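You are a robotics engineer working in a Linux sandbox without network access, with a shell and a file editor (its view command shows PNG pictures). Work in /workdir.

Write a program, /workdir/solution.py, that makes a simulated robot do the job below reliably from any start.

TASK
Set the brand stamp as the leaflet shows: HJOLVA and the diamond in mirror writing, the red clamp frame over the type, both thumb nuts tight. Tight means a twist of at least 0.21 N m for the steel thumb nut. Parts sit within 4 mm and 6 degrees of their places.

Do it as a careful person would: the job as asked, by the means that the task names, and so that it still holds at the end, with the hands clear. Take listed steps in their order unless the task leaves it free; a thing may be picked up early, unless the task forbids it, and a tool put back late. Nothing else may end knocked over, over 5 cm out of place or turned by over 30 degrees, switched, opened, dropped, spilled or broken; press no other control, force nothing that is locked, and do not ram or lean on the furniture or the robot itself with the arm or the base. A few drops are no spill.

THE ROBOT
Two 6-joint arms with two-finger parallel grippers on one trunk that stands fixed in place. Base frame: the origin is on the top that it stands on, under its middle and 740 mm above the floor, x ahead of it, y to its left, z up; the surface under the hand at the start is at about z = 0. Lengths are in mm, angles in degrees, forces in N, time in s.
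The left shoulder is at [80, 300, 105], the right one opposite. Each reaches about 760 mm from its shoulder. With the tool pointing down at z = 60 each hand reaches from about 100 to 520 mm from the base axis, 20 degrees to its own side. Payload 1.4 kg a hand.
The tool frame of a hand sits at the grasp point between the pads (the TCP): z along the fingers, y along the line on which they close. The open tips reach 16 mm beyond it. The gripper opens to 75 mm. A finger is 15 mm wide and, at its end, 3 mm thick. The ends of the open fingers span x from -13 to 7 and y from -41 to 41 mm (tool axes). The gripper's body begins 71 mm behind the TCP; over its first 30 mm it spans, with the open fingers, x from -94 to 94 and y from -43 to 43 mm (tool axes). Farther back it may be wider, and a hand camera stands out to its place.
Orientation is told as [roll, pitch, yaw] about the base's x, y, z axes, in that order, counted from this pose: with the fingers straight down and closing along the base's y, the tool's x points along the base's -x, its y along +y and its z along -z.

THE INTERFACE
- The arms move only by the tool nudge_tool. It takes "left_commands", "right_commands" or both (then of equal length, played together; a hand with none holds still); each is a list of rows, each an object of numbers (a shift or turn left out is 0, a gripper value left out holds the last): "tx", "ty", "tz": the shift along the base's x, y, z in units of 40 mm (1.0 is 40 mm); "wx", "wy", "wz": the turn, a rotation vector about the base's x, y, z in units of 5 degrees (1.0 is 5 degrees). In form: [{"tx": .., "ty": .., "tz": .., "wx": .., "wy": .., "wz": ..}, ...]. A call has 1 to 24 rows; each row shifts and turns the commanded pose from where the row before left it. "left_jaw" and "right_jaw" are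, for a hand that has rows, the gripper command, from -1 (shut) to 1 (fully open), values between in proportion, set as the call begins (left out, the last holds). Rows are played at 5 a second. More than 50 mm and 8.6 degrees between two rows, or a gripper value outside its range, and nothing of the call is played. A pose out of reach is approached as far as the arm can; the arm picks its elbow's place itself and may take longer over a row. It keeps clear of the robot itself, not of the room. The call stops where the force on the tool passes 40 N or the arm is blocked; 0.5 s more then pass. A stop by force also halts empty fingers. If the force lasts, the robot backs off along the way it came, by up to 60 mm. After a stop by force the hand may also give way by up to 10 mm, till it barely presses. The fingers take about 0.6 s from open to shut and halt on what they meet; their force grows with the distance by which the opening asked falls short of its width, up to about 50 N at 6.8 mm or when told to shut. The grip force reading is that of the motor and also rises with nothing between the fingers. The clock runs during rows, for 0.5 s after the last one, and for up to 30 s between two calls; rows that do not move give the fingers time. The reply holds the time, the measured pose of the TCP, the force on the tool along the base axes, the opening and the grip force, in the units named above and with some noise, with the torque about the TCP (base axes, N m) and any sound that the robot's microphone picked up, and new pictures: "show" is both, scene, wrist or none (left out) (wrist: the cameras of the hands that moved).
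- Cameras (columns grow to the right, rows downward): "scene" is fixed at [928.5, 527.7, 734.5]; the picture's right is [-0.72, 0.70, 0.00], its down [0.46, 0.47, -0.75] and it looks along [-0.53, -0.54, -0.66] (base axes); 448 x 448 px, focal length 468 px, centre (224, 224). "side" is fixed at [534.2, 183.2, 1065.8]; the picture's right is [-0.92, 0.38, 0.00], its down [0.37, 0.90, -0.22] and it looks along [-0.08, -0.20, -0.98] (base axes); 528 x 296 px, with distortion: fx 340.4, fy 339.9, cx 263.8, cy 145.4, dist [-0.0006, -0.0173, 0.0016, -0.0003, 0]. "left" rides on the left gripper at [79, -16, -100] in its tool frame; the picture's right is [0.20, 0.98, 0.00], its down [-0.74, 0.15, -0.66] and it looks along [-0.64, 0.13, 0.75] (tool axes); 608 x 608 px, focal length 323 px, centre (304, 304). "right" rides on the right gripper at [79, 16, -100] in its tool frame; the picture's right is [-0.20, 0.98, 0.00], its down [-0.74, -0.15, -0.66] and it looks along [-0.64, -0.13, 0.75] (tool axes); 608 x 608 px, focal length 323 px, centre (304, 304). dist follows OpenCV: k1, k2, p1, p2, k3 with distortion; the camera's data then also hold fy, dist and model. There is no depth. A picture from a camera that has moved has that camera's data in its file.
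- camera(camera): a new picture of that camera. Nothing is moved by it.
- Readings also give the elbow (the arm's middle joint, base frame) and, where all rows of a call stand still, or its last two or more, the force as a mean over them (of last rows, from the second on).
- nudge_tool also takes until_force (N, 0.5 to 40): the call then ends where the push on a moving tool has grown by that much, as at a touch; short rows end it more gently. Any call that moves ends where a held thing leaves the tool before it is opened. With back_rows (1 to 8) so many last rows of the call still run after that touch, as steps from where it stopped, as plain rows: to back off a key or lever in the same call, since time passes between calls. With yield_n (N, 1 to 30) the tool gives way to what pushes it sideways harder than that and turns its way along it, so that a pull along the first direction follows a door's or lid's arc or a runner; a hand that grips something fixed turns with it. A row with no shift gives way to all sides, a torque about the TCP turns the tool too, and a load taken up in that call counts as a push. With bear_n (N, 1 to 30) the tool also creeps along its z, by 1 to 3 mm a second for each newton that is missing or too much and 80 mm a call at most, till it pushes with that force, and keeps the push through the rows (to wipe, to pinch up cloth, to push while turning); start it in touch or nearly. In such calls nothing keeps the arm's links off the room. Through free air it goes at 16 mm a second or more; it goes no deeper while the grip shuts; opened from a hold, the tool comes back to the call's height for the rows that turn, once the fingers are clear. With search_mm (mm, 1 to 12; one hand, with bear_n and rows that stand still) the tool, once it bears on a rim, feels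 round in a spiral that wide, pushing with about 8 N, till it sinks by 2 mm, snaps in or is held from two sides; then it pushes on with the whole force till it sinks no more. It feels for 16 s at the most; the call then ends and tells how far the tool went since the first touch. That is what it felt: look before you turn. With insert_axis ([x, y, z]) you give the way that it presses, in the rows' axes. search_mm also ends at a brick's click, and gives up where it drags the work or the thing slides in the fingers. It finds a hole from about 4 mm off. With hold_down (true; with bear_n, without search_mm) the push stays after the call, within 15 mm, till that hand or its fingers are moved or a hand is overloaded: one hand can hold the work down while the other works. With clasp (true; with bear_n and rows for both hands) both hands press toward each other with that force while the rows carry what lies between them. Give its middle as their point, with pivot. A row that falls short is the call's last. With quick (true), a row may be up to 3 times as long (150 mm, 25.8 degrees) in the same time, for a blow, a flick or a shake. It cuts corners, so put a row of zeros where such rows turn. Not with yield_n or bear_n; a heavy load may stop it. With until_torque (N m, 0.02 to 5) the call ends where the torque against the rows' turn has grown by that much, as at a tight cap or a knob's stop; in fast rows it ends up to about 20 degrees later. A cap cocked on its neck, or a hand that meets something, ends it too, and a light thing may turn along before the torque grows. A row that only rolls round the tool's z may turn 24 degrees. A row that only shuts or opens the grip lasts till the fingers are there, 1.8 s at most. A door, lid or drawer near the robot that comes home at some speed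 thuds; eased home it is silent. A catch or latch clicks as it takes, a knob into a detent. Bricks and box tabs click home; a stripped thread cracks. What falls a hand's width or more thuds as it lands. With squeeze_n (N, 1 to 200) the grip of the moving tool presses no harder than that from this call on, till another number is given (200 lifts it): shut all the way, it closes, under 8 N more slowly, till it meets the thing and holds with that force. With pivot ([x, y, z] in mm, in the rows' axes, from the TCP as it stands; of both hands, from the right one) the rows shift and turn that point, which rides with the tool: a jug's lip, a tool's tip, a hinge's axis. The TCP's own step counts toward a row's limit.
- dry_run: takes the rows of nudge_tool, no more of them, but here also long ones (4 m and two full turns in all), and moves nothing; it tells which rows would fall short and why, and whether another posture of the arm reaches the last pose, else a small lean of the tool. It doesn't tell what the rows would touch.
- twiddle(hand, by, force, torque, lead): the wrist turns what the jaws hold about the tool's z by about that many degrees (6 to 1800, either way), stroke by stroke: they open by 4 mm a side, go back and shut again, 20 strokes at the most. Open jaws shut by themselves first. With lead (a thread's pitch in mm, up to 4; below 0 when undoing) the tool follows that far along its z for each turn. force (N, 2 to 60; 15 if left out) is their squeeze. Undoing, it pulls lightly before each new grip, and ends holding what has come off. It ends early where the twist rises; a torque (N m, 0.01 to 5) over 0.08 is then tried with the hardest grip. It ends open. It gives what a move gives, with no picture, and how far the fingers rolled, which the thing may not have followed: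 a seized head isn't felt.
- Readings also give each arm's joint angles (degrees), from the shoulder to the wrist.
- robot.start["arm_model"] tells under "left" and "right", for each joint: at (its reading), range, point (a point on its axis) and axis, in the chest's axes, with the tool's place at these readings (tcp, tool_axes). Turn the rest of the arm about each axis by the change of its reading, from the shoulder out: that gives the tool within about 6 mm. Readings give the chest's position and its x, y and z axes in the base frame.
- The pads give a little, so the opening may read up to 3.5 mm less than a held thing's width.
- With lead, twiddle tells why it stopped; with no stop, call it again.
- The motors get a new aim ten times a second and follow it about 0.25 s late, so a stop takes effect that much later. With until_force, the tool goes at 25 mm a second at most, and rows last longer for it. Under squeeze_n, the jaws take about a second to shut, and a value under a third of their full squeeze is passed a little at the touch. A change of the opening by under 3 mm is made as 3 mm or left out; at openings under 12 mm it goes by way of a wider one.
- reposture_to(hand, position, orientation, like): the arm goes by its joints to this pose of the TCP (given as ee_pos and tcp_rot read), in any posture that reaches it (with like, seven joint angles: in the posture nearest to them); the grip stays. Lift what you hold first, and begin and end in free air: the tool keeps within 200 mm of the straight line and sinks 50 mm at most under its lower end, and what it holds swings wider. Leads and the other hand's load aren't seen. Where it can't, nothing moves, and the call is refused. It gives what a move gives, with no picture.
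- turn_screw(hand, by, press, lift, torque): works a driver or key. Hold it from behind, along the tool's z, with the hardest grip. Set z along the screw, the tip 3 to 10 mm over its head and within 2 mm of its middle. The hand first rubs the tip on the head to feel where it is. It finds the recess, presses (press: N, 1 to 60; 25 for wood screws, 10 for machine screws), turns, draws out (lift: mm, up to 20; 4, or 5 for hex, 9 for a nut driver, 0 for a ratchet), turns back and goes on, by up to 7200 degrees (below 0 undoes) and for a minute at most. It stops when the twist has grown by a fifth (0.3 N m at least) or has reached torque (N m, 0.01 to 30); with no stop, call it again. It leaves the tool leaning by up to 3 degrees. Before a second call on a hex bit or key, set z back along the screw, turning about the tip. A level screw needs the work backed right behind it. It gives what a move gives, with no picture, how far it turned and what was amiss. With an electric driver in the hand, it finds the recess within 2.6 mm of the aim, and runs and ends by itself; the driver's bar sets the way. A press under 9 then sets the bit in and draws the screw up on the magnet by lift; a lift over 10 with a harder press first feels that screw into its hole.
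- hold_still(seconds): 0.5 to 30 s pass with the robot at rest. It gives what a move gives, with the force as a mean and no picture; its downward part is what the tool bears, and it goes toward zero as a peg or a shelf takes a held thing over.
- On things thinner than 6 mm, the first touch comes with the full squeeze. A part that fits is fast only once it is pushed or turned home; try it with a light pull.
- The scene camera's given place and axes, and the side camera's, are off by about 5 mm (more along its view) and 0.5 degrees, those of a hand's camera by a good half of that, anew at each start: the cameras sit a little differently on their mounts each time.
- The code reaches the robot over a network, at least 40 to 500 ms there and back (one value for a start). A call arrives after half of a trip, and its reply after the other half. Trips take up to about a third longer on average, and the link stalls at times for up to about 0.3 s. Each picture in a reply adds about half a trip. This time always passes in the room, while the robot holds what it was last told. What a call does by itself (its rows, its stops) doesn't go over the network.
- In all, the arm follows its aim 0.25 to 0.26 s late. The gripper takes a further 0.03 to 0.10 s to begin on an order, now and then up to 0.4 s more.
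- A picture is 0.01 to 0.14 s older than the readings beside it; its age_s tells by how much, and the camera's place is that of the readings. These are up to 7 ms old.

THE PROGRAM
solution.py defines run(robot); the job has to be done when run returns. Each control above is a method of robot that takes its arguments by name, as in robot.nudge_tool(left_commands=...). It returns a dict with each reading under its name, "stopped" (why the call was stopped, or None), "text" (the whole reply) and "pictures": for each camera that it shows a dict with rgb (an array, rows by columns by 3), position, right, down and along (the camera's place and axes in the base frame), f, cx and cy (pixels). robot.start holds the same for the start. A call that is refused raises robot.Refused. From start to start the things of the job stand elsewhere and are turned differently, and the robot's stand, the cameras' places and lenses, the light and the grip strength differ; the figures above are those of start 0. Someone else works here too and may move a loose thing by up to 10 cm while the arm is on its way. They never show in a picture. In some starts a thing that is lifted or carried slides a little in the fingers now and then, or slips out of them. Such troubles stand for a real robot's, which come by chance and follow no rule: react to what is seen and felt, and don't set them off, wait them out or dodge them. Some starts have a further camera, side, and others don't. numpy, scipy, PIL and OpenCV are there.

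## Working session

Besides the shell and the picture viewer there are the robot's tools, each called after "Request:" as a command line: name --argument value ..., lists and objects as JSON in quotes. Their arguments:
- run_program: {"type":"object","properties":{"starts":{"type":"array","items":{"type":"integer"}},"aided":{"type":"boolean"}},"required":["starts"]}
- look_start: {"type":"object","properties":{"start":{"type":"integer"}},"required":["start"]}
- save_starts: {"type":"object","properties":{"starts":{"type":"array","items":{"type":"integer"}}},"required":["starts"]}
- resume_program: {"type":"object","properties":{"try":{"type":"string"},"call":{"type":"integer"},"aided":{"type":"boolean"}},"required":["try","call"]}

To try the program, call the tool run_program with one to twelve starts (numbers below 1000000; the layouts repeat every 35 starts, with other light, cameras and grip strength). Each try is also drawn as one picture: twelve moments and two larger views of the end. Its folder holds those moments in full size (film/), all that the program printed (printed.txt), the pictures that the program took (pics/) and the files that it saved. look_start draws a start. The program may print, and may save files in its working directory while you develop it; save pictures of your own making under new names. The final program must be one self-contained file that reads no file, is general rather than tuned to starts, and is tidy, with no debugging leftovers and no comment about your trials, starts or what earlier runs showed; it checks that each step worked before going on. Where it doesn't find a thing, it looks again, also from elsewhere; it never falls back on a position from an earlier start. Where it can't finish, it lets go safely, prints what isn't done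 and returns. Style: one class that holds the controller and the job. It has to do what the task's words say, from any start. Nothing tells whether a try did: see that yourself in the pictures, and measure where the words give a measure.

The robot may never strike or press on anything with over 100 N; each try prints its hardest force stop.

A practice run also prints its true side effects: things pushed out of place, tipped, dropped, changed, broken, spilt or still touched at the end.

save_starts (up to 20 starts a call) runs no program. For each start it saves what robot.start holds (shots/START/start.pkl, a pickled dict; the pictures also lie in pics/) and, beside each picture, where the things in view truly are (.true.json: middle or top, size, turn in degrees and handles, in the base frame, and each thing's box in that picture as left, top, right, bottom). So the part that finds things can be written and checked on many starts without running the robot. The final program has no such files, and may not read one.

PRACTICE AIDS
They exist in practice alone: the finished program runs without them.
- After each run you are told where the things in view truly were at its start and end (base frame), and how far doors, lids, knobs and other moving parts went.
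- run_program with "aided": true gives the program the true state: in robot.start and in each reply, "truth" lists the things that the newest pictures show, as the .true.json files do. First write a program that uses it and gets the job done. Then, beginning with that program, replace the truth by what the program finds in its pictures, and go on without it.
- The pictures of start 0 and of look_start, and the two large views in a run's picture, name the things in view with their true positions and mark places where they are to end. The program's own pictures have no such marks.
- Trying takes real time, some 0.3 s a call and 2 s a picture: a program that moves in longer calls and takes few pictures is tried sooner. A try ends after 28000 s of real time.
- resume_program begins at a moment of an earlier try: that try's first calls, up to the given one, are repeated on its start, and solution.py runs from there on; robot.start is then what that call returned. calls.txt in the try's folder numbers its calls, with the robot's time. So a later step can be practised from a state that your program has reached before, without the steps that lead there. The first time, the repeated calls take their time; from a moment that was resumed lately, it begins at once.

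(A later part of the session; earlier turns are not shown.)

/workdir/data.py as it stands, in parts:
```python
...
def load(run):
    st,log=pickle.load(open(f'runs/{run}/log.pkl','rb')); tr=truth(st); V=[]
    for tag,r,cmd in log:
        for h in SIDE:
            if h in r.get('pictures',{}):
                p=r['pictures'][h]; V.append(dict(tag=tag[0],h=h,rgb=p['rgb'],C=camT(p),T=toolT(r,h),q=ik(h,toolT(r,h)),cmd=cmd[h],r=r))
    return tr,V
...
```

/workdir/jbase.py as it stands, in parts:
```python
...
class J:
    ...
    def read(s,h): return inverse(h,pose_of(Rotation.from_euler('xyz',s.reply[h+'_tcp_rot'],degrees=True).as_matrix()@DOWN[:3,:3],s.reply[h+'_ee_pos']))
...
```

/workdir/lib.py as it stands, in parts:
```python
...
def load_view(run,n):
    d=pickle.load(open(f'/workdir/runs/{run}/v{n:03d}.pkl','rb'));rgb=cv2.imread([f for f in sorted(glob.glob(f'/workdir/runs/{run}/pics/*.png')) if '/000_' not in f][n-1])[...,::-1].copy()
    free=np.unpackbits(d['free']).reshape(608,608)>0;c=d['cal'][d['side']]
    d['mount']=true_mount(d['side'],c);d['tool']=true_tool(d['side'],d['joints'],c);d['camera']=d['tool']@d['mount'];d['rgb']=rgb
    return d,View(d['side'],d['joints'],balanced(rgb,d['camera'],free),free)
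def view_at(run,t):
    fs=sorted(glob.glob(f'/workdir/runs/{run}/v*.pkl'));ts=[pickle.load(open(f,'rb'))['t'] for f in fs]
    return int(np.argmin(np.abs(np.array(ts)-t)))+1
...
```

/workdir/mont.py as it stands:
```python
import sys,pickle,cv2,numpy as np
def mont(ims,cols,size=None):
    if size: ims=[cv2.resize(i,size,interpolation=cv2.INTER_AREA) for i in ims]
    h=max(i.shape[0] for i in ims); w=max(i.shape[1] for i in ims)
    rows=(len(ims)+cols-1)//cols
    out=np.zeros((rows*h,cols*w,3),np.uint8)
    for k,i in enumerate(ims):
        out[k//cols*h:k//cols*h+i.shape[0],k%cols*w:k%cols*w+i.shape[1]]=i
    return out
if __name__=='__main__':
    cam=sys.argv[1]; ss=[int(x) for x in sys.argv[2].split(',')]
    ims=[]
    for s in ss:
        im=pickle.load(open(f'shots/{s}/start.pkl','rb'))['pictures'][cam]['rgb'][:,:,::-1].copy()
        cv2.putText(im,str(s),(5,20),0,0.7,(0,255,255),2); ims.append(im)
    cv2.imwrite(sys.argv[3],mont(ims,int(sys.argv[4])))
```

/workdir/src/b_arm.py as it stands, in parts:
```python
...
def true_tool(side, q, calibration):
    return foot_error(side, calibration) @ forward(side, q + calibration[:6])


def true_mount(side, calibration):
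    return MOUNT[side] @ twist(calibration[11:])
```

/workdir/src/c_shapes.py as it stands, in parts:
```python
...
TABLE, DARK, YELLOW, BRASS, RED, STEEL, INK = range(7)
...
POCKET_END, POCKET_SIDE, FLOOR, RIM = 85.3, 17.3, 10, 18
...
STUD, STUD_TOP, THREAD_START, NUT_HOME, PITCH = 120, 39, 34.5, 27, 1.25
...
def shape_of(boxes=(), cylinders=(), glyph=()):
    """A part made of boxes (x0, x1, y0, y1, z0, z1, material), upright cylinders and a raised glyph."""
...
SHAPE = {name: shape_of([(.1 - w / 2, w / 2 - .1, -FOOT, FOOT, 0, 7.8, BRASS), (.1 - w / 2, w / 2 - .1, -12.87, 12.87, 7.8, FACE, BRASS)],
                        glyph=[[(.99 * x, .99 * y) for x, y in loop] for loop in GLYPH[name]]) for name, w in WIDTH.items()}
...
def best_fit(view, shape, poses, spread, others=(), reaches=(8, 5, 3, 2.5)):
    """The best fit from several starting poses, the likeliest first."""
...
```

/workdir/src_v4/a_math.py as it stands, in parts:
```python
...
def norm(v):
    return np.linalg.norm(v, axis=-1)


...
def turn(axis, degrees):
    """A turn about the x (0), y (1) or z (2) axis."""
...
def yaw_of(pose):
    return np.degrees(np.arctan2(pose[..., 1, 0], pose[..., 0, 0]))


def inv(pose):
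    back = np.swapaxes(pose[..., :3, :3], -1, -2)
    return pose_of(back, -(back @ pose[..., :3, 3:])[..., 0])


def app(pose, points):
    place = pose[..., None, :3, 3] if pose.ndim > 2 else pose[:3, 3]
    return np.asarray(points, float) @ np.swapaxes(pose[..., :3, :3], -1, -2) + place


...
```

```bash
cd /workdir && awk '$1>=840' runs/022_start32/log.txt | grep -v "saw .* s [0-9][0-9]\? $\|stroke\|twist\|look\|CHECK" | cut -c1-130 | head -170
```

```text
 840   rake [847.9 166.1   0.4   5.9  -2.1 155.2]
 850   rake [754.2 -28.6 -10.8   6.9  -2.5 155.4]
 862   in hand [ 0.1 -0.4  3.  -0.1  3.5  0.2] q 0.86 n 146
 866   in hand [-0.1  0.3 -0.1 -0.1  0.1 -0.1] q 0.85 n 136
 866 RAKE nut 2 left [660.6  51.8   4.9   6.1  -2.2 139.9] [604.  -15.6] 36
 875   in hand [ 0.3  0.5  0.4  0.   0.2 -0.2] q 0.94 n 122
 875   no chase q 0.80 n 30 [0. 1.]
 881   rake [766.8 -34.1   0.1   5.4  -2.5 140.2]
 885   rake [713.1 -95.7  -7.2   5.5  -3.  140.7]
 896   in hand [-0.4 -0.9  1.9  0.3  2.3  0.5] q 0.91 n 149
 896 RELAY frame [400.  60.   0.   0.   0. 180.] 39
 902   no frame q 0.62 n 136 [1.  0.9]
 916 PLAN frame 4.9 right [  3.8  -0.   18.9  31.3  -0.  177.3] 0.0 75.0 True
 937   pre [-0.2  0.4 -1.9  0.3 -0.1 -0.1]
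 939   shut 53.3
 942 FIT frame
 947   in hand [ 0.1  0.  -0.7  0.2  0.2  0.1] q 0.83 n 161
 947   chase [ 1.3  1.2 -0.6] 0.09 111
 961   hover [ -0.2   4.4  53.1 -10.   -0.3   0.1]
 966   wall [ -0.7  -0.5  40.3 -10.   -0.3  -0.2]
 973   down [-0.6 -0.  38.5 -0.3  0.3 -0.2]
 978   down [-0.2 -0.7 38.  -0.3  0.3  0. ]
 984   down [-0.  -1.3 38.5 -0.3  0.4  0.1]
 989   down [-0.3 -0.9 38.  -0.2  0.4  0. ]
 996   down [-0.5 -0.7 38.3 -0.2  0.4 -0. ]
1001   down [-0.4 -1.4 37.6 -0.1  0.4  0.1]
1001 TROUBLE the frame does not go down
1005 FIT frame
1008   in hand [ 0.  -0.   0.1  0.  -0.3  0. ] q 0.82 n 159
1008   chase [ 1.2  1.3 -0.2] 0.11 124
1018   hover [ -1.7   4.4  54.5 -10.1   0.1   0.1]
1023   wall [  0.5  -0.2  39.9 -10.3  -0.3  -0.2]
1030   down [-0.8  0.1 38.2 -0.2  0.1 -0.3]
1035   down [-0.8 -0.1 37.9 -0.2  0.  -0.2]
1041   down [-0.7 -0.7 38.2 -0.3  0.1 -0.1]
1046   down [-0.9 -0.  37.8 -0.2  0.1 -0.2]
1052   down [-0.9  0.4 38.1 -0.2  0.1 -0.3]
1058   down [-0.9  0.5 37.4 -0.1  0.1 -0.2]
1058 TROUBLE the frame does not go down
1061 FIT frame
1064   in hand [0. 0. 0. 0. 0. 0.] q 0.84 n 159
1064   chase [ 1.1  1.1 -0.7] -0.02 96
1075   hover [ -0.7   3.4  54.1 -10.3  -0.    0.2]
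1080   wall [  1.8  -0.3  36.  -10.1  -0.8   0.1]
1087   down [ 2.2  0.8 26.1  0.2 -1.3 -0.2]
1089   down [ 1.8  0.8 17.9  0.5 -0.9 -0.2]
1096   chase [0.  0.6 1. ] 0.08 184
1096   seat frame [-1.8  0.5 -0.7  1.3 -0.4 -0.3] q 0.99 n 157 ray 1.8
1096 PLAN nut 1 4.6 right [  1.5  -1.2  18.5   3.5   9.6 -39.9] 0.0 52.0 True
1111   pre [ 0.8  0.5 -0.5 -0.2  0.1  0. ]
1113   shut 26.8
1116 FIT nut 1
1126   in hand [ 1.5 -2.1 -2.8  0.1 -0.8  0. ] q 1.00 n 42
1126   saw chase q 0.90 n 96 s 80 [ 404.6  -82.4   -2.4   -3.2    5.3 -167.7]
1126   chase [1.9 0.8 2.1] -0.42 65
1131   hover [114.7  -6.1  42.4   0.1  -0.3   0.1]
1133   land  [116.2  -5.6  35.    0.2  -0.5   0.1]
1134   touch [116.7  -5.1  33.6   0.3  -0.6   0. ]
1143   hover [119.4  -0.5  42.4   0.3  -0.4  -0.2]
1145   land  [120.6  -0.2  38.9   0.3  -0.4  -0.3]
1146   touch [120.7  -0.2  38.7   0.1  -0.2  -0.4]
1152   wiggled [120.6  -0.7  38.7   0.2  -0.   -0.3]
1157   wiggled [120.1  -0.1  38.6   0.3   0.1  -0.4]
1162   hover [118.8  -0.8  43.   -0.2  -0.1  -0.1]
1165   land  [119.4  -0.3  38.8   0.4   0.2   0.4]
1166   touch [119.2   0.   38.6   0.4   0.2   0.4]
1171   wiggled [119.3  -0.1  38.4   0.5   0.2   0.5]
1176   wiggled [118.9   0.2  38.5   0.5   0.5   0.4]
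1187   hover [119.1   1.7  42.6   0.1  -0.4   0.2]
1189   land  [118.3   2.   38.8   0.4   0.1   0.4]
1190   touch [118.2   2.5  38.6   0.5   0.1   0.4]
1196   wiggled [118.2   2.4  38.3   0.5   0.2   0.4]
1201   wiggled [118.    2.4  38.2   0.5   0.3   0.4]
1204   hover [120.6  -2.1  41.9  -0.    0.    0.1]
1206   land  [121.6  -1.9  38.7  -0.1   0.1  -0.1]
1207   touch [121.7  -1.7  38.2  -0.1   0.   -0.2]
1212   wiggled [121.3  -1.4  38.3   0.1   0.3  -0.2]
1218   wiggled [120.9  -1.2  38.4   0.2   0.4  -0.2]
1222   hover [119.9   0.6  44.3  -0.1  -0.1   0.1]
1224   land  [121.5   0.6  38.4  -0.2  -0.2   0.2]
1225   touch [121.8   0.1  38.2  -0.2  -0.2   0.3]
1230   wiggled [121.4   0.5  38.4   0.1   0.1   0.4]
1236   wiggled [120.4   1.3  38.1   0.2   0.2   0.3]
1246   hover [116.9  -1.9  43.3  -0.1  -0.1   0.3]
1248   land  [119.3  -0.8  38.6   0.5   0.3   0.3]
1250   touch [118.8   0.1  38.4   0.7   0.5   0.2]
1255   wiggled [119.3  -0.2  38.3   0.7   0.5   0.2]
1260   wiggled [119.    0.1  38.3   0.7   0.6   0.2]
1260 TROUBLE the nut 1 does not go onto its stud
1263 FIT nut 1
1274   in hand [ 0.9 -1.2 -4.2 -0.6 -0.8  0. ] q 1.00 n 42
1274   no chase q 0.65 n 146 [0.2 0.6]
1280   in hand [ 0.1 -0.5 -0.9 -0.4 -0.   0. ] q 0.97 n 34
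1280   no chase q 0.65 n 211 [0.3 0.8]
1280   no nut 1 q 0.71 n 52 [1. 1.]
1280   no chase q 0.72 n 137 [0.3 0.7]
1285   in hand [ 0.1 -0.3 -0.5 -0.6 -0.1  0. ] q 1.00 n 34
1285   no chase q 0.79 n 283 [0.3 0.7]
1285 TROUBLE the chase was not seen under the hand
1289 FIT nut 1
1299   in hand [ 0.3 -0.3 -0.6 -0.3 -0.  -0. ] q 0.95 n 43
1299   chase [2.4 0.2 0.9] -0.14 64
1310   hover [111.8  -1.4  42.4   0.3  -0.3 -39.9]
1312   land  [111.9  -1.6  34.9   0.   -0.2 -40. ]
1314   touch [111.8  -1.5  33.6   0.1  -0.2 -39.9]
1320   hover [119.5  -0.4  43.7  -0.1   0.1 -40.1]
1322   land  [120.8  -0.2  39.   -0.2   0.1 -40.1]
1323   touch [120.7  -0.2  38.7  -0.    0.3 -40. ]
1329   wiggled [120.6   1.2  38.6   0.1   0.3 -40.2]
1334   wiggled [120.4   1.4  38.6   0.1   0.4 -40. ]
1339   hover [119.7   0.3  43.3  -0.2  -0.3 -40.1]
1342   land  [119.5   0.6  38.7  -0.5  -0.2 -40.1]
1343   touch [119.6   0.1  38.4  -0.6  -0.3 -40.1]
1348   wiggled [120.   -0.7  38.5  -0.3  -0.  -39.7]
1353   wiggled [119.4   0.7  38.4  -0.2   0.1 -39.8]
1364   hover [118.2   0.3  44.2  -0.3  -0.1 -39.8]
1366   land  [118.8   0.8  38.8  -0.3  -0.1 -39.8]
1367   touch [118.9   0.5  38.4  -0.3  -0.1 -39.8]
1373   wiggled [118.6   1.3  38.4  -0.2   0.  -39.7]
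1378   wiggled [118.5   1.8  38.3   0.    0.1 -39.7]
1382   hover [120.1  -1.7  43.1  -0.2   0.  -40.1]
1384   land  [120.5  -2.6  38.7  -0.5  -0.  -40.1]
1385   touch [120.9  -3.   38.4  -0.5  -0.  -40.1]
1391   wiggled [120.2  -1.6  38.5  -0.2   0.2 -40.2]
1396   wiggled [120.3  -1.3  38.5  -0.1   0.2 -40.1]
1405   hover [121.4   1.7  43.1   0.1  -0.2 -40. ]
1408   land  [121.2   1.6  38.6  -0.1  -0.1 -40.1]
1409   touch [121.3   1.3  38.2  -0.1  -0.2 -40.1]
1414   wiggled [120.8   2.3  38.5   0.1   0.1 -40. ]
1419   wiggled [120.9   2.5  38.4   0.2   0.2 -39.9]
1428   hover [118.2  -0.8  43.6  -0.1  -0.1 -39.8]
1431   land  [118.4  -1.2  38.9  -0.2  -0.1 -39.7]
1432   touch [118.7  -1.8  38.4  -0.3  -0.1 -39.7]
1437   wiggled [118.4  -0.8  38.4  -0.    0.  -39.6]
1442   wiggled [118.3  -0.3  38.4   0.    0.1 -39.6]
1442 TROUBLE the nut 1 does not go onto its stud
1446 FIT nut 1
1454   in hand [ 0.4 -0.7 -2.9 -0.3 -0.3  0. ] q 1.00 n 41
1454   chase [-2.   0.2  1.1] -0.12 114
1467   hover [ 127.1    7.6   42.9    0.5    0.1 -179.8]
1469   land  [ 126.4    8.    35.4   -0.2    0.3 -179.8]
1470   touch [ 126.4    8.2   35.    -0.2    0.5 -179.8]
1480   hover [119.5  -1.4  44.2   0.1   0.1 179.8]
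1483   land  [120.1  -1.5  37.6   0.1   0.2 179.8]
1484   touch [120.   -1.5  37.3   0.1   0.3 179.9]
1489   wiggled [120.5  -0.3  34.8  -0.3  -0.3 179.7]
1495   saw chase q 0.86 n 127 s 81 [ 411.6  -84.4  -14.8    8.5   -0.3 -167.9]
1495   chase [-2.3 -0.2  1.2] -0.08 121
1495   seat nut 1 [-0.1  0.3 -0.9  1.1 -0.3  0.1] q 1.00 n 65 ray 1.0
1495 STROKE nut 1 17.5 ['right', 10, np.int64(296), np.int64(120)]
1506   chase [-0.7  0.4 -0.2] -0.21 80
1750   STOP the right arm was stopped: stopped in row 11 (right hand): the torque grew by the amount asked; the commanded pose is 
1772   no nut 1 q 1.00 n 34 [0.9 0.8]
1778   no chase q 0.96 n 25 [0.4 0.7]
1778   no nut 1 q 1.00 n 34 [0.9 0.7]
1782   saw chase q 0.88 n 88 s 83 [ 397.6  -87.8    5.5   -1.7    1.2 -168.1]
1782   chase [-0.7  1.3  0. ] -0.07 76
1782   seat nut 1 [-1.2 -0.8 -1.4  0.5  0.2  0.1] q 1.00 n 41 ray 2.0
1782 PLAN nut 2 9.4 right [ -6.4  -2.3  18.4   6.6 -37.6  19.3] 0.0 52.0 True
1801   pre [-1.7  0.  -0.9 -0.2 -0.3 -0.1]
1803   shut 26.8
1806 FIT nut 2
1810   in hand [ 2.3  0.4 -0.7 -0.2  0.3 -0. ] q 0.97 n 34
1810   chase [-2.6  0.4  1.2] 0.25 83
1822   hover [-122.5    8.4   41.5   -0.5   -0.2  179.9]
1824   land  [-122.3    8.5   36.6   -0.1   -0.2  179.8]
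1825   touch [-122.6    8.1   36.2    0.    -0.3  179.9]
1836   hover [-120.3   -0.5   43.7   -0.1    0.1  179.8]
1838   land  [-121.1    0.8   35.     0.1   -0.3  179.3]
1840   touch [-121.3    0.8   34.4    0.    -0.3  179.3]
```

```bash
cd /workdir && export OMP_NUM_THREADS=1 OPENBLAS_NUM_THREADS=1 && ls runs/015_start8 | grep -v pkl; cat runs/015_start8/printed.txt | head; awk '$1>=140 && $1<=170' runs/015_start8/log.txt | cut -c1-120 | grep -v saw; rm -f v/a.png; cat s.py; python3 s.py 022_start32 1126 1299 1454 947
```

```text
calls.txt
film
film.png
log.txt
pics
printed.txt
solution.py
Traceback (most recent call last):
  File "solution.py", line 1673, in run
    Typesetter(robot).set_stamp()
    ~~~~~~~~~~~~~~~~~~~~~~~~~~~^^
  File "solution.py", line 1662, in set_stamp
    self.persist(self.bring, name)
# s.py run t1 t2 ... : montage of the wrist pictures nearest to these times, with the believed poses drawn
exec(open('/workdir/lib.py').read())
args=sys.argv[1:];ims=[];raw='raw' in args;args=[a for a in args if a!='raw'];sc=1.
for a in args:
    if '_start' in a: run=a;continue
    if a.startswith('x'): sc=float(a[1:]);continue
    n=view_at(run,float(a));d,v=load_view(run,n);back=inv(d['camera'])
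    scene=[(SHAPE[k],back@p) for k,p in d['poses'].items()]+[(SHAPE[k],back@d['poses']['chase']@p) for k,p in d['seated'].items()]
    if d['held']: scene.append((SHAPE[d['held']],inv(d['mount'])@d['in_hand']))
    im=d['rgb'][...,::-1].copy() if raw else overlay(v,scene)
    cv2.putText(im,'%s %d'%(run,d['t']),(5,20),0,.6,(0,0,255),2);ims.append(cv2.resize(im,None,fx=sc,fy=sc,interpolation=cv2.INTER_AREA))
c=min(len(ims),int(1300/ims[0].shape[1]) or 1)
while len(ims)%c: ims.append(ims[0]*0)
cv2.imwrite('v/a.png',np.vstack([np.hstack(ims[i:i+c]) for i in range(0,len(ims),c)]))
```

View /workdir/v/a.png

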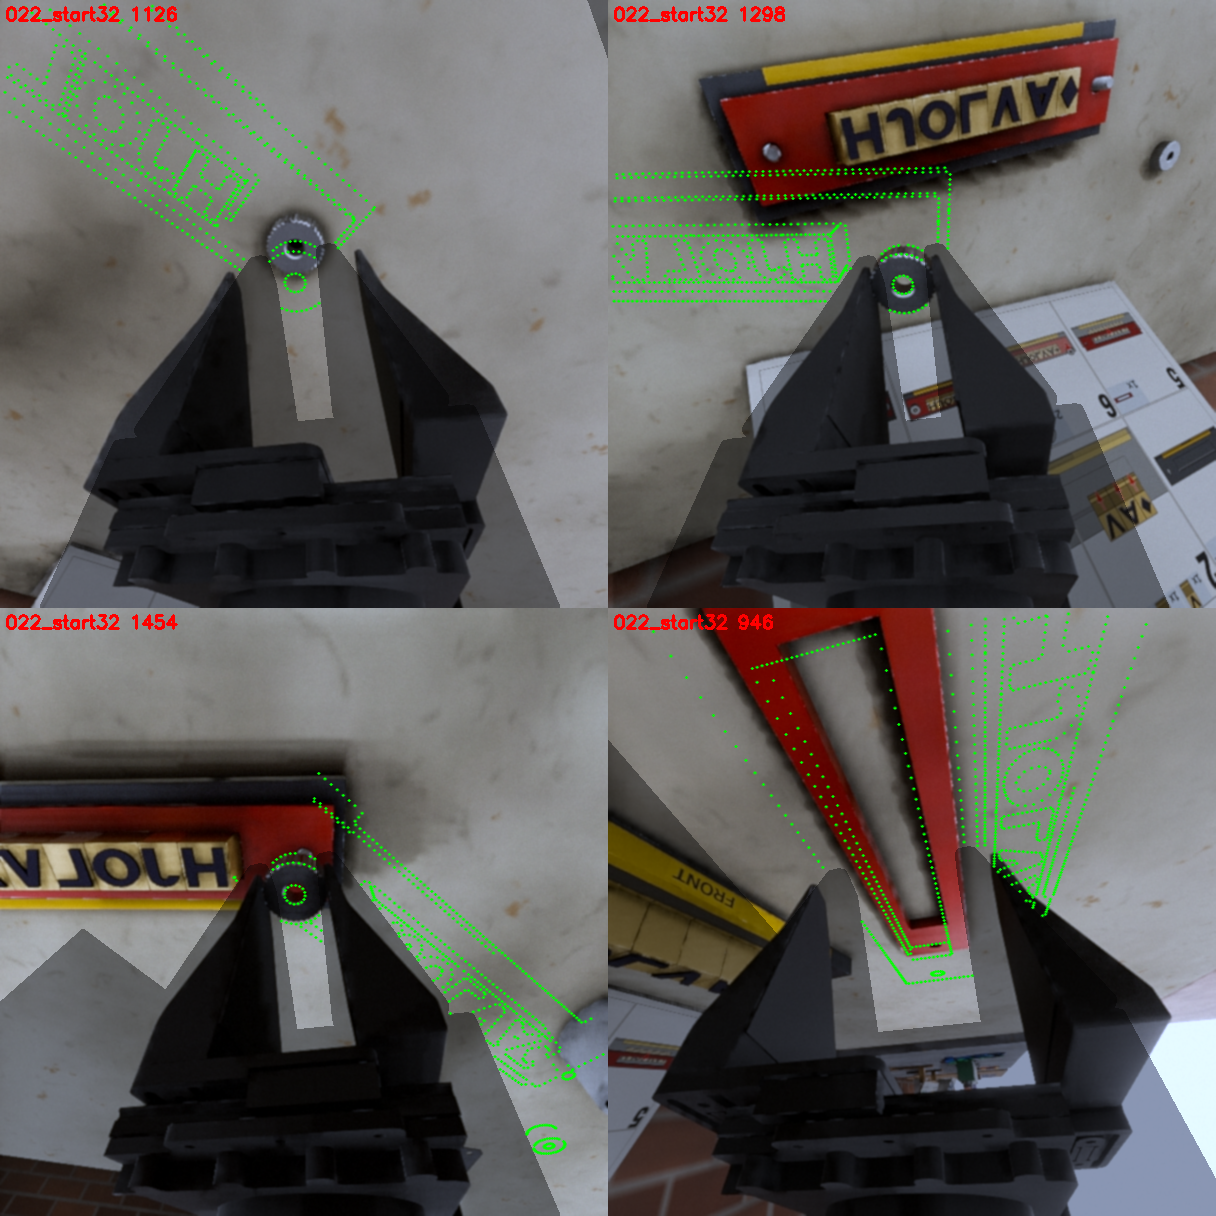

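```bash
cd /workdir && cat lib.py; ls runs/022_start32/pics | wc -l; ls runs/022_start32/v*.pkl | wc -l; ls runs/022_start32/pics | sed -n 60,70p; cat runs/022_start32/pics/$(ls runs/022_start32/pics | grep json | sed -n 30p); tail -3 runs/015_start8/printed.txt
```

```text
import glob,pickle,json,sys
for _f in sorted(glob.glob('/workdir/src/[a-e]_*.py')): exec(compile(open(_f).read(),_f,'exec'))
from mont import mont
np.set_printoptions(precision=2,suppress=True,linewidth=190)
def tname(t): 
    n=t['name'].replace('letter ','').replace(' type','').replace('steel thumb ','').replace('stamp ','').replace('clamp ','')
    return n.upper() if len(n)==1 else n
def truths(lst):
    out={}
    for t in lst:
        n=tname(t)
        if n=='nut': n='nut 2' if 'nut 1' in out else 'nut 1'
        out[n]=planar(*t['centre'][:2],t['yaw'])@shift(0,.5*(n=='chase'),0)
    return out
def load_view(run,n):
    d=pickle.load(open(f'/workdir/runs/{run}/v{n:03d}.pkl','rb'));rgb=cv2.imread([f for f in sorted(glob.glob(f'/workdir/runs/{run}/pics/*.png')) if '/000_' not in f][n-1])[...,::-1].copy()
    free=np.unpackbits(d['free']).reshape(608,608)>0;c=d['cal'][d['side']]
    d['mount']=true_mount(d['side'],c);d['tool']=true_tool(d['side'],d['joints'],c);d['camera']=d['tool']@d['mount'];d['rgb']=rgb
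    return d,View(d['side'],d['joints'],balanced(rgb,d['camera'],free),free)
def view_at(run,t):
    fs=sorted(glob.glob(f'/workdir/runs/{run}/v*.pkl'));ts=[pickle.load(open(f,'rb'))['t'] for f in fs]
    return int(np.argmin(np.abs(np.array(ts)-t)))+1
def overlay(view,scene,sc=1):
    im=cv2.resize(np.clip(view.image*np.where(view.free,1,.6)[...,None],0,255).astype(np.uint8)[...,::-1].copy(),None,fx=sc,fy=sc,interpolation=cv2.INTER_CUBIC)
    for k,(sh,M) in enumerate(scene):
        p,n,a,b=visible_edges(view,sh,M,scene[:k]+scene[k+1:]) if agreement(view,sh,M)[0]>0 else ([],)*4
        if len(p):
            for u in project(app(M,p)): cv2.circle(im,tuple(np.round(((u+.5)*sc-.5)*16).astype(int).tolist()),14,(0,255,0),-1,cv2.LINE_AA,4)
    return im
202
97
160_left.png
162_left.json
162_left.png
171_left.json
171_left.png
185_right.json
185_right.png
188_right.json
188_right.png
196_right.json
196_right.png
{"position": [416.4, 174.6, 162.2], "right": [-0.3335, 0.9404, -0.0664], "down": [0.4652, 0.2255, 0.856], "along": [0.82, 0.2546, -0.5127], "f": 322.7, "cx": 304.0, "cy": 304.0, "age_s": 0.019}  File "solution.py", line 1657, in persist
    raise LookupError(f"the {name} has failed too often")
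LookupError: the V has failed too often
```

```bash
cd /workdir && export OMP_NUM_THREADS=1 OPENBLAS_NUM_THREADS=1 && sed -i "s|sorted(glob.glob(f'/workdir/runs/{run}/pics/\*.png'))|sorted(glob.glob(f'/workdir/runs/{run}/pics/*.png'),key=lambda f:int(f.split('/')[-1].split('_')[0]))|" lib.py && rm -f v/a.png && python3 s.py 022_start32 1126 1299 1454 947; awk '$1>=100 && $1<=200' runs/015_start8/log.txt | cut -c1-120 | grep -v "saw\|look"; grep -n "" runs/015_start8/calls.txt | awk '/ 1[456][0-9]\.[0-9]/' | cut -c1-200 | head -20
```

```text
 150   no nut 1 q 0.87 n 52 [1.  0.7]
 194   no frame q 1.00 n 28 [0. 1.]
57:57 141.7 s nudge_tool
58:58 142.4 s nudge_tool
59:59 145.8 s nudge_tool
60:60 149.1 s nudge_tool
61:61 149.9 s nudge_tool
62:62 154.4 s nudge_tool
63:63 155.2 s nudge_tool
64:64 159.6 s nudge_tool
65:65 160.4 s nudge_tool
66:66 165.2 s nudge_tool
67:67 165.9 s nudge_tool
68:68 168.9 s nudge_tool
69:69 169.7 s nudge_tool
```

View /workdir/v/a.png

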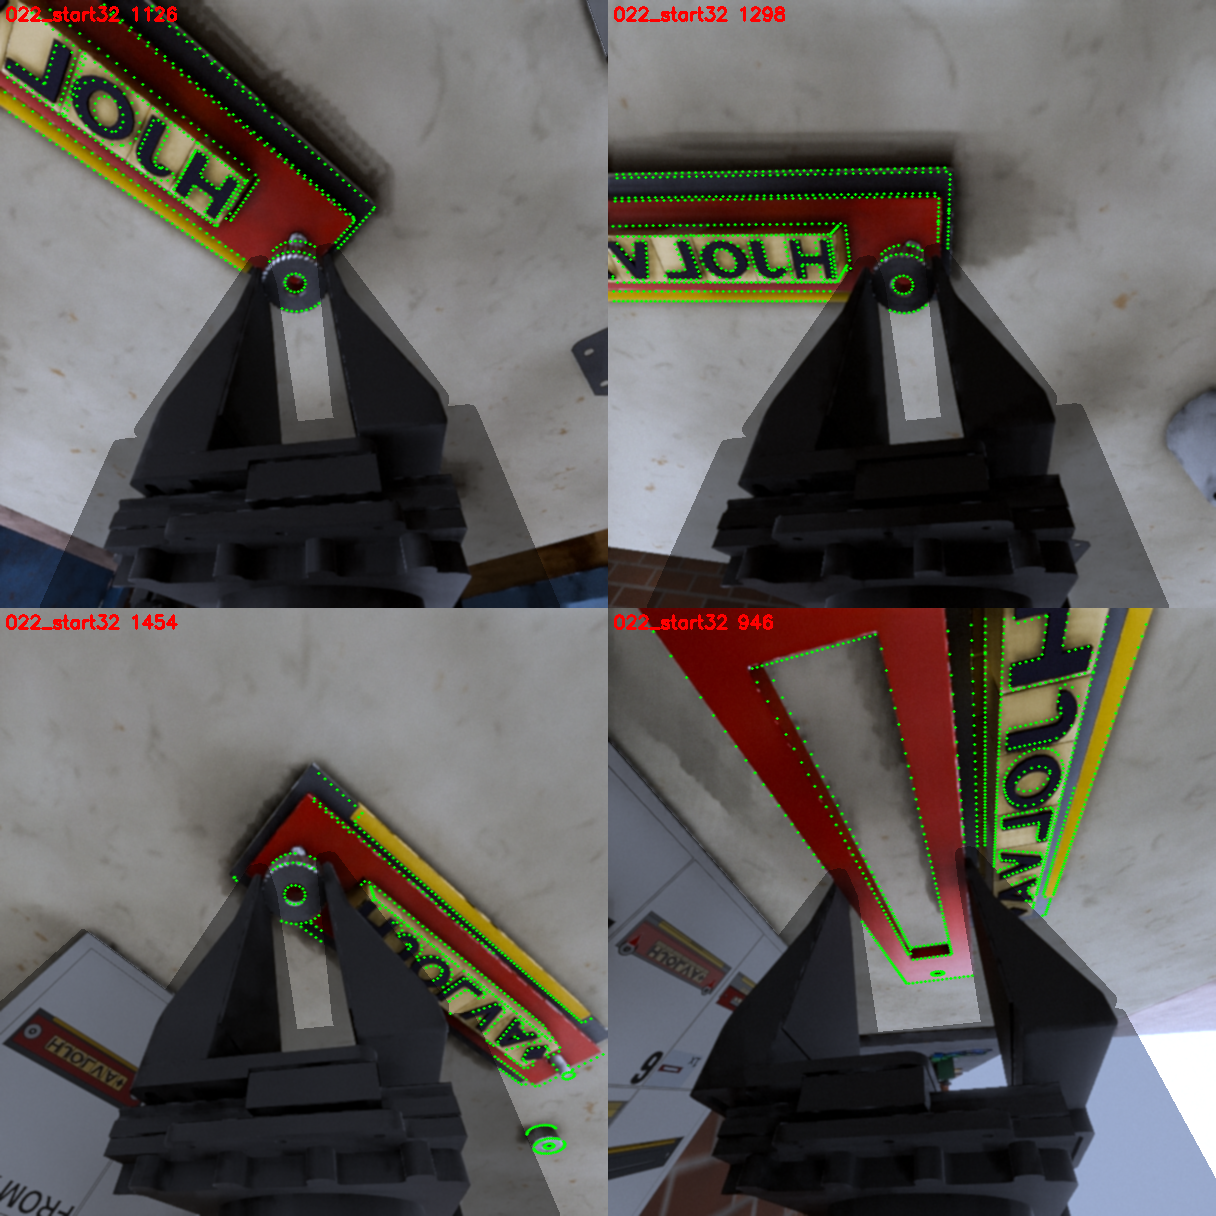

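```bash
cd /workdir && export OMP_NUM_THREADS=1 OPENBLAS_NUM_THREADS=1 && python3 - <<'EOF'
import pickle,glob
d=pickle.load(open(sorted(glob.glob('/workdir/runs/015_start8/v*.pkl'))[20],'rb'));print('believed leaflet',d['leaflet'][:2,3],d['leaflet'][:2,0])
EOF
cat > t58.py <<'EOF'
import sys,glob,re
for run in sorted(glob.glob('/workdir/runs/0*_start*')):
    if int(run.split('/')[-1][:3])<int(sys.argv[1]): continue
    try: L=open(run+'/log.txt').read().splitlines()
    except OSError: continue
    out=[];cur=None
    for l in L:
        w=l[5:].strip()
        if w.startswith('FIT'): cur=[w[4:].replace('diamond','d').replace('frame','f').replace('nut ','n'),0,0,''];out.append(cur)
        elif w.startswith(('PLAN','STROKE')): cur=None
        elif cur:
            if w.startswith('down'): cur[1]+=1
            if w.startswith('land'): cur[1]+=1
            if w.startswith('wiggled'): cur[2]+=1
            if w.startswith('TROUBLE'): cur[3]='!'
    print(run[14:],' '.join('%s%s%s'%(n,':%d'%(a-1-(n[0] in'fn')) +('w%d'%b if b else ''),t) for n,a,b,t in out if t or b or a-1-(n[0] in'fn')))
EOF
python3 t58.py 18; sed -n '/^def best_fit/,$p' src/c_shapes.py; sed -n '/^def visible_edges/,/^def best_fit/p' src/c_shapes.py
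```

```text
believed leaflet [694.08 102.96] [-0.03315518 -0.99945022]
018_start1 f:-2!
018_start11 
018_start13 
018_start14 A:2 f:-2! n1:5w12! n2:0w1
018_start15 
018_start17 
018_start2 J:-1!
018_start34 
018_start5 f:2! f:2! f:2! f:2! n1:1w2
018_start7 
018_start8 A:3
018_start9 d:-1! n1:-2! n2:-2! n2:2w4
019_start0 
019_start23 
019_start3 
019_start32 
020_start0 d:-1! O:-1!
020_start23 
020_start3 
020_start32 n1:1w3 n2:5w12! n2:1w3
021_start15 
021_start17 n1:0w1
021_start18 J:0!
021_start2 n1:0w1
021_start23 
021_start3 J:-1! n1:1w2 n2:0w2
022_start16 
022_start18 n1:0w2
022_start19 
022_start20 n1:3w6 n2:-2!
022_start21 A:-1! n1:0w2 n2:3w6
022_start22 
022_start23 d:-1! n1:1w3
022_start24 H:-1! f:4
022_start25 n1:0w1
022_start28 n2:1w3
022_start29 f:-2! n2:5w10
022_start32 f:4! f:4! n1:5w12! n1:-2! n1:5w12! n1:0w1
023_start16 
def best_fit(view, shape, poses, spread, others=(), reaches=(8, 5, 3, 2.5)):
    """The best fit from several starting poses, the likeliest first."""
    best = None
    for pose in poses:
        fit = fit_edges(view, shape, pose, spread, others, reaches)
        if fit and (best is None or fit.quality > best.quality + .02):
            best = fit
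        if best and best.quality > .95:
            break
    return best


def fit_weight(fit, shape):
    """The matrix that turns a fit's error, as a twist of the part, into standard deviations."""
    eye = inv(fit.pose)[:3, 3] - shape.middle
    pixel = norm(eye) / FOCAL
    spread = .5 * np.linalg.inv(fit.info / (1 + fit.count / 60) + 1e-4 * np.eye(6))
    spread[:3, :3] += np.outer(eye, eye) * (.15 * pixel / min(norm(shape.half), 60)) ** 2
    spread += np.diag(np.square([.25 + .3 * pixel] * 3 + [.12] * 3))
    return np.linalg.cholesky(np.linalg.inv(spread)).T


def visible_edges(view, shape, pose, others):
    """Edge points in view: their places on the part, normals in the picture and materials on both sides."""
    points, along = edge_points(shape, inv(pose)[:3, 3], 4 / FOCAL)
    seen = app(pose, points)
    pixels = project(seen)
    tangent = project(app(pose, points + .1 * along)) - pixels
    ok = (seen[:, 2] > 25) & inside(view.free, pixels) & (norm(tangent) * seen[:, 2] > .02 * FOCAL)
    points, seen, pixels, normal = points[ok], seen[ok], pixels[ok], unit(tangent[ok])[:, ::-1] * [-1, 1]
    probes = np.vstack([pixels + k * normal for k in (-2.5, -.3, .3, 2.5)])
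    z, m, f = (a.reshape(4, -1) for a in cast([(shape, pose), *others], probes))
    ok = (np.abs(np.minimum(z[1], z[2]) - seen[:, 2]) < 1.5) & (m[0] == m[1]) & (m[2] == m[3])
    ok &= (m[1] != m[2]) | ((f[0] == f[1]) & (f[2] == f[3]) & ((f[1] != f[2]) | (np.abs(z[1] - z[2]) > 3)))
    return points[ok], normal[ok], m[1][ok], m[2][ok]


def edge_profiles(image, pixels, normal, a, b, reach):
    """How strongly the expected edge shows at each offset across it. Soft edges, as of shadows, count little."""
    offsets = np.arange(-reach - 3, reach + 3.01, .5)
    line = np.clip(pixels[:, None] + offsets[:, None] * normal[:, None], 1.5, SIZE - 2.5)
    colours = sum(lookup(image, line + k * normal[:, None, ::-1] * [1, -1]) for k in (-1.3, 0, 1.3)) / 3
    slope = colours[:, 4:] - colours[:, :-4]
    brass = ((a == BRASS) | (b == BRASS))[:, None]
    slope = slope[:, 4:-4] - (slope[:, :-8] + slope[:, 8:]) * np.where(brass, 0, .36)[..., None]
    shade = np.where(brass, np.clip(260 / (colours[:, :-12] + colours[:, 12:] + 1).mean(-1), 1, 3), 1)
    signed = np.maximum((slope * CONTRAST[a, b][:, None]).sum(-1), .3 * norm(slope) * brass) * shade
    either_way = ((a == STEEL) | (b == STEEL) | (np.minimum(a, b) == TABLE) & (a + b == DARK))[:, None]
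    return offsets[6:-6], np.where(either_way, norm(slope @ TINT_BOOST), np.where((a == b)[:, None], norm(slope), signed))


def nearest_peaks(offsets, profile, expected, width):
    peak = np.zeros_like(profile)
    peak[:, 1:-1] = profile[:, 1:-1] * ((profile[:, 1:-1] >= profile[:, :-2]) & (profile[:, 1:-1] > profile[:, 2:]))
    j = np.clip((peak * np.exp(-.5 * ((offsets - expected[:, None]) / width) ** 2)).argmax(1), 1, len(offsets) - 2)
    i = np.arange(len(j))
    left, top, right = profile[i, j - 1], profile[i, j], profile[i, j + 1]
    return offsets[j] + np.clip(.25 * (left - right) / np.minimum(left - 2 * top + right, -1e-6), -.5, .5), peak[i, j]


def fit_edges(view, shape, pose, spread, others=(), reaches=(8, 4, 2.5)):
    """Moves a part's pose in the camera, by about `spread` at most, until its edges lie on the picture's."""
    start, prior = pose, np.diag(1 / np.square(spread, dtype=float))
    for reach in reaches:
        points, normal, a, b = visible_edges(view, shape, pose, others)
        trust = np.where((a == b) & (a != STEEL), .2, 1)
        trust *= np.where((points[:, 2] < .1) & (np.minimum(a, b) == TABLE) & np.isin(a + b, (DARK, STEEL, RED)), .15, 1)
        if (trust == 1).sum() < 10:
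            return None
        first = project(app(pose, points))
        offsets, profile = edge_profiles(view.image, first, normal, a, b, reach + 1)
        for k in (1, .7, .5, .35):
            seen = app(pose, points)
            now = ((project(seen) - first) * normal).sum(1)
            found, strength = nearest_peaks(offsets, profile, now, reach * k)
            miss = found - now
            weights = trust * strength ** 2 / (strength ** 2 + 200) / (1 + (miss / (.35 * reach * k + .4)) ** 2)
            slope = np.c_[normal, -(normal * seen[:, :2]).sum(1) / seen[:, 2]] * (FOCAL / seen[:, 2:]) @ pose[:3, :3]
            jacobian = np.c_[slope, np.radians(np.cross(points, slope))]
            info = (jacobian.T * weights) @ jacobian
            pull = jacobian.T @ (weights * miss) - prior @ untwist(inv(start) @ pose)
            pose = pose @ twist(np.linalg.solve(info + prior, pull))
    good = ((np.abs(miss) < 1.3) & (strength > 9))[trust == 1]
    return Fit(pose, info, good.sum() / max(len(good), 1), len(good))


def best_fit(view, shape, poses, spread, others=(), reaches=(8, 5, 3, 2.5)):
```

```bash
cd /workdir && export OMP_NUM_THREADS=1 OPENBLAS_NUM_THREADS=1 && cat > t59.py <<'EOF'
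# where the nut went on, against where each way of measuring the chase puts the stud
exec(open('/workdir/lib.py').read())
import re
ch,fr=SHAPE['chase'],SHAPE['frame']
STAMP=shape_of([*map(tuple,ch.boxes),*map(tuple,fr.boxes+[0,0,0,0,RIM,RIM,0])],[(x,0,3.9,RIM+9,STUD_TOP-.4,STEEL) for x in (-STUD,STUD)])
FR=shape_of([*map(tuple,fr.boxes+[0,0,0,0,RIM,RIM,0])],[(x,0,3.9,RIM+9,STUD_TOP-.4,STEEL) for x in (-STUD,STUD)])
def nums(s): return np.array([float(x) for x in re.findall(r'-?\d+\.\d*',s)])
cases=[]
for run in sorted(glob.glob('/workdir/runs/0*_start*')):
    if not 18<=int(run.split('/')[-1][:3])!=23: continue
    L=open(run+'/log.txt').read().splitlines();cur=None
    for l in L:
        w=l[5:].strip()
        if w.startswith('FIT nut'): cur=dict(run=run[14:],lands=[])
        elif cur is None: continue
        elif w.startswith('chase') and not cur['lands']: cur['t']=int(l[:4]);cur['d']=nums(w)[:3];cur['yaw']=nums(w)[3]
        elif w.startswith(('touch','wiggled')): cur['lands'].append(nums(w)[:3])
        elif w.startswith('TROUBLE'): cur=None
        elif w.startswith('look') and cur['lands']: cases.append(cur);cur=None
R=[]
for c in cases:
    n=view_at(c['run'],c['t']);d,v=load_view(c['run'],n)
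    try: nxt=pickle.load(open(f"/workdir/runs/{c['run']}/v{n+1:03d}.pkl",'rb'))
    except OSError: continue
    cal=nxt['cal'][d['side']];mount=true_mount(d['side'],cal);cam=true_tool(d['side'],d['joints'],cal)@mount;P=nxt['poses']['chase'];back=inv(cam)
    at=c['lands'][-1];pt=np.array([np.sign(at[0])*STUD,0,THREAD_START])
    lvl=turn(2,yaw_of(P)+c['yaw']);actual=app(P,pt)+c['d']+app(lvl,at-pt)
    held=[(SHAPE[d['held']],inv(d['mount'])@d['in_hand'])];seat={k:(SHAPE[k],back@P@p) for k,p in d['seated'].items()}
    row=[app(inv(P),actual)-pt]
    for sh,skip in ((ch,()),(STAMP,('frame',)),(FR,('frame',))):
        oth=[o for k,o in seat.items() if k not in skip]+held+[(ch,back@P)]*(sh is FR)
        f=best_fit(v,sh,[back@P],[2,2,2,.6,.6,.6],oth,(4,2.5))
        row.append(app(inv(P),actual)-app(inv(P)@cam@f.pose,pt))
    R.append(row);print(c['run'],len(c['lands']),*[r[:2].round(1) for r in row],'%.2f %d'%(f.quality,f.count))
R=np.array(R)[...,:2];print('rms',np.sqrt((R**2).mean(0)),'mean',R.mean(0),'max',norm(R).max(0),sep='\n')
EOF
python3 t59.py | tail -75
```

```text
018_start1 2 [ 0.2 -0.8] [-0.7 -0.3] [-1.  -0.5] [-1.2  0.5] 0.85 131
018_start1 2 [-0.3 -1. ] [-1.2 -1.4] [-1.2 -1.7] [-2.  -0.2] 0.93 103
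018_start11 2 [-0.4  0.4] [-0.2  0.6] [-0.7  0.3] [-1.2  0.8] 0.96 105
018_start11 2 [ 0.6 -0.7] [ 0.5 -0.2] [ 0.1 -0. ] [-0.2 -0. ] 0.83 83
018_start13 2 [-0.2 -0.5] [-0.9  0. ] [-1.   0.1] [-1.   0.1] 0.94 122
018_start13 2 [0.9 0.7] [1.2 0.6] [1.6 1.1] [3.  2.3] 0.89 85
018_start14 2 [ 2.7 -1.2] [ 2.  -0.8] [ 1.6 -0.6] [ 1.8 -0.3] 1.00 94
018_start14 3 [-1.8  2.5] [0.3 2.1] [-0.2  2.8] [-0.7  3.1] 0.91 87
018_start34 2 [-0.8  0.2] [-1.6 -1.5] [-1.1 -1.4] [ 0.1 -1.2] 0.83 64
018_start34 2 [0.8 0.1] [-0.  -0.3] [-0.1 -0.4] [-0.5 -0.7] 0.78 129
018_start5 5 [-0.8 -0.2] [-1.3  0.3] [-1.1 -0.1] [-0.3  1.1] 0.88 130
018_start5 2 [-0.1 -1.4] [ 0.1 -0.9] [ 0.  -0.9] [-0.8 -1.3] 0.83 95
018_start7 2 [0.3 0.4] [-0.4  0.5] [-0.4  0.3] [-0.9 -0.6] 0.96 45
018_start7 2 [0.2 0.1] [ 0.1 -0.3] [ 0.3 -0.2] [0.  1.2] 0.94 94
018_start8 2 [ 0.1 -0.8] [-0.5 -0.5] [-1.  -1.2] [-0.7 -0.2] 0.88 58
018_start8 2 [ 0.1 -1.8] [ 0.8 -0.2] [ 0.2 -0.1] [ 0.2 -0.1] 1.00 130
018_start9 2 [-1.   0.9] [0.2 0.6] [0.5 0.1] [0.  0.2] 0.83 137
018_start9 8 [-0.3  0.1] [-1.2  0.3] [-1.2  1. ] [-1.   0.5] 1.00 34
020_start0 2 [-1.4  0.3] [-0.5  0.3] [0.  0.6] [-2.2  1.1] 0.89 81
020_start0 2 [-1.7  1.2] [-1.3 -0.2] [-2.1  0.3] [-1.6 -0.2] 0.94 84
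020_start32 6 [ 1.9 -1.3] [ 2.8 -0.4] [2.4 0.7] [1.3 1.1] 0.66 73
020_start32 6 [ 3.6 -0.6] [ 3.5 -0.7] [ 2.6 -0.4] [ 5.1 -2.1] 1.00 39
021_start15 2 [ 1.1 -1.1] [ 1.4 -0.7] [ 2.1 -1.3] [ 1.5 -0.3] 0.76 88
021_start15 2 [0.4 1.5] [0.8 0.5] [1.3 0.4] [0.7 1.5] 1.00 39
021_start17 3 [-0.3  1.9] [-1.   2.4] [-1.5  1.9] [-1.3  2.5] 0.94 65
021_start17 2 [-0.6 -0.1] [-0.7 -0.4] [-0.7 -1.1] [-1.5  0.8] 0.89 97
021_start2 3 [-0.2  1.8] [-0.6  1.9] [-0.7  1.5] [-0.9  2.3] 0.91 127
021_start2 2 [-1.  -0.3] [-0.8 -0.2] [-0.8 -0.3] [-1.2  0.3] 0.92 133
021_start3 5 [ 0.1 -0.5] [ 0.6 -0.2] [ 1.2 -0.5] [ 0.7 -0.8] 0.95 93
021_start3 4 [ 0.9 -0.2] [ 2.  -0.5] [ 2.8 -0.8] [ 0.8 -1.5] 0.98 82
022_start18 4 [-1.4  0.4] [-2.1  0.4] [-0.9  0.9] [-0.1  1.3] 0.96 67
022_start18 2 [-0.4  0.7] [-1.2  0.9] [-2.3  1.4] [ 0.  -0.4] 0.98 49
022_start19 2 [-0.5  1.6] [-0.3  0.8] [-0.4  0.8] [-0.6  0.5] 0.98 47
022_start19 2 [0.6 0.3] [ 0.7 -0.4] [ 0.5 -0.6] [1. 1.] 0.88 98
022_start20 11 [-2.5  1.2] [-1.6  0.7] [-1.6  0.6] [-1.7  1.3] 0.98 159
022_start20 2 [1.9 2.4] [1.7 2.6] [0.5 1.8] [1.4 2.7] 0.99 86
022_start21 4 [ 0.3 -2.3] [ 0.8 -2.6] [ 1.  -2.4] [ 1.2 -2.4] 0.86 83
022_start21 11 [-0.  -2.6] [-0.3 -2.8] [ 0.  -2.8] [ 0.3 -3.5] 0.89 81
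022_start22 2 [ 0.5 -0.9] [ 0.4 -0.8] [ 0.1 -0.6] [-0.2 -1.8] 0.87 129
022_start22 2 [-0.1  1.7] [-0.9  1.3] [-1.3  1. ] [-1.8  0.6] 0.63 71
022_start23 6 [-0.5  1. ] [-1.3  0.7] [-0.2  0.5] [0.3 0.3] 0.86 92
022_start23 2 [-0.2 -1.4] [-1.  -1.3] [-1.5 -1.6] [ 1.5 -2.3] 0.92 91
022_start24 2 [0.  2.2] [0.3 1.7] [0.6 1.2] [1.  2.4] 0.94 132
022_start24 2 [ 0.4 -0.7] [ 0.4 -1.2] [ 0.1 -2.1] [ 0.4 -1.9] 0.89 44
022_start25 3 [-0.2  1.5] [-0.3  1.7] [-0.4  1.4] [-1.1  3. ] 0.93 107
022_start25 2 [-0.1 -0.2] [-0.1  0.5] [-1.  -0.1] [-1.1 -0.3] 0.87 114
022_start28 2 [ 0.9 -0.6] [ 1.7 -0.4] [ 0.6 -0.6] [1.  0.2] 0.95 74
022_start28 6 [1.1 1.8] [0.6 2.7] [0.8 2.3] [-0.2  3.5] 0.89 132
022_start29 2 [-0.2  0.2] [-0.8  0.4] [-0.1 -0.3] [-1.2  0.7] 1.00 39
022_start29 17 [-0.   1.9] [1.  1.4] [0.9 1.3] [0.3 2.2] 0.92 98
022_start32 3 [ 2.4 -0.9] [ 0.5 -0.3] [ 0.4 -0.2] [ 0.4 -0.2] 0.94 123
022_start32 2 [ 1.2 -0.1] [-1.3  0.8] [-1.1  0.4] [0.9 0.2] 0.94 96
rms
[[1.1  1.21]
 [1.16 1.15]
 [1.15 1.15]
 [1.32 1.53]]
mean
[[ 0.12  0.13]
 [ 0.01  0.14]
 [-0.06  0.04]
 [-0.04  0.33]]
max
[3.67 3.54 2.89 5.54]
```

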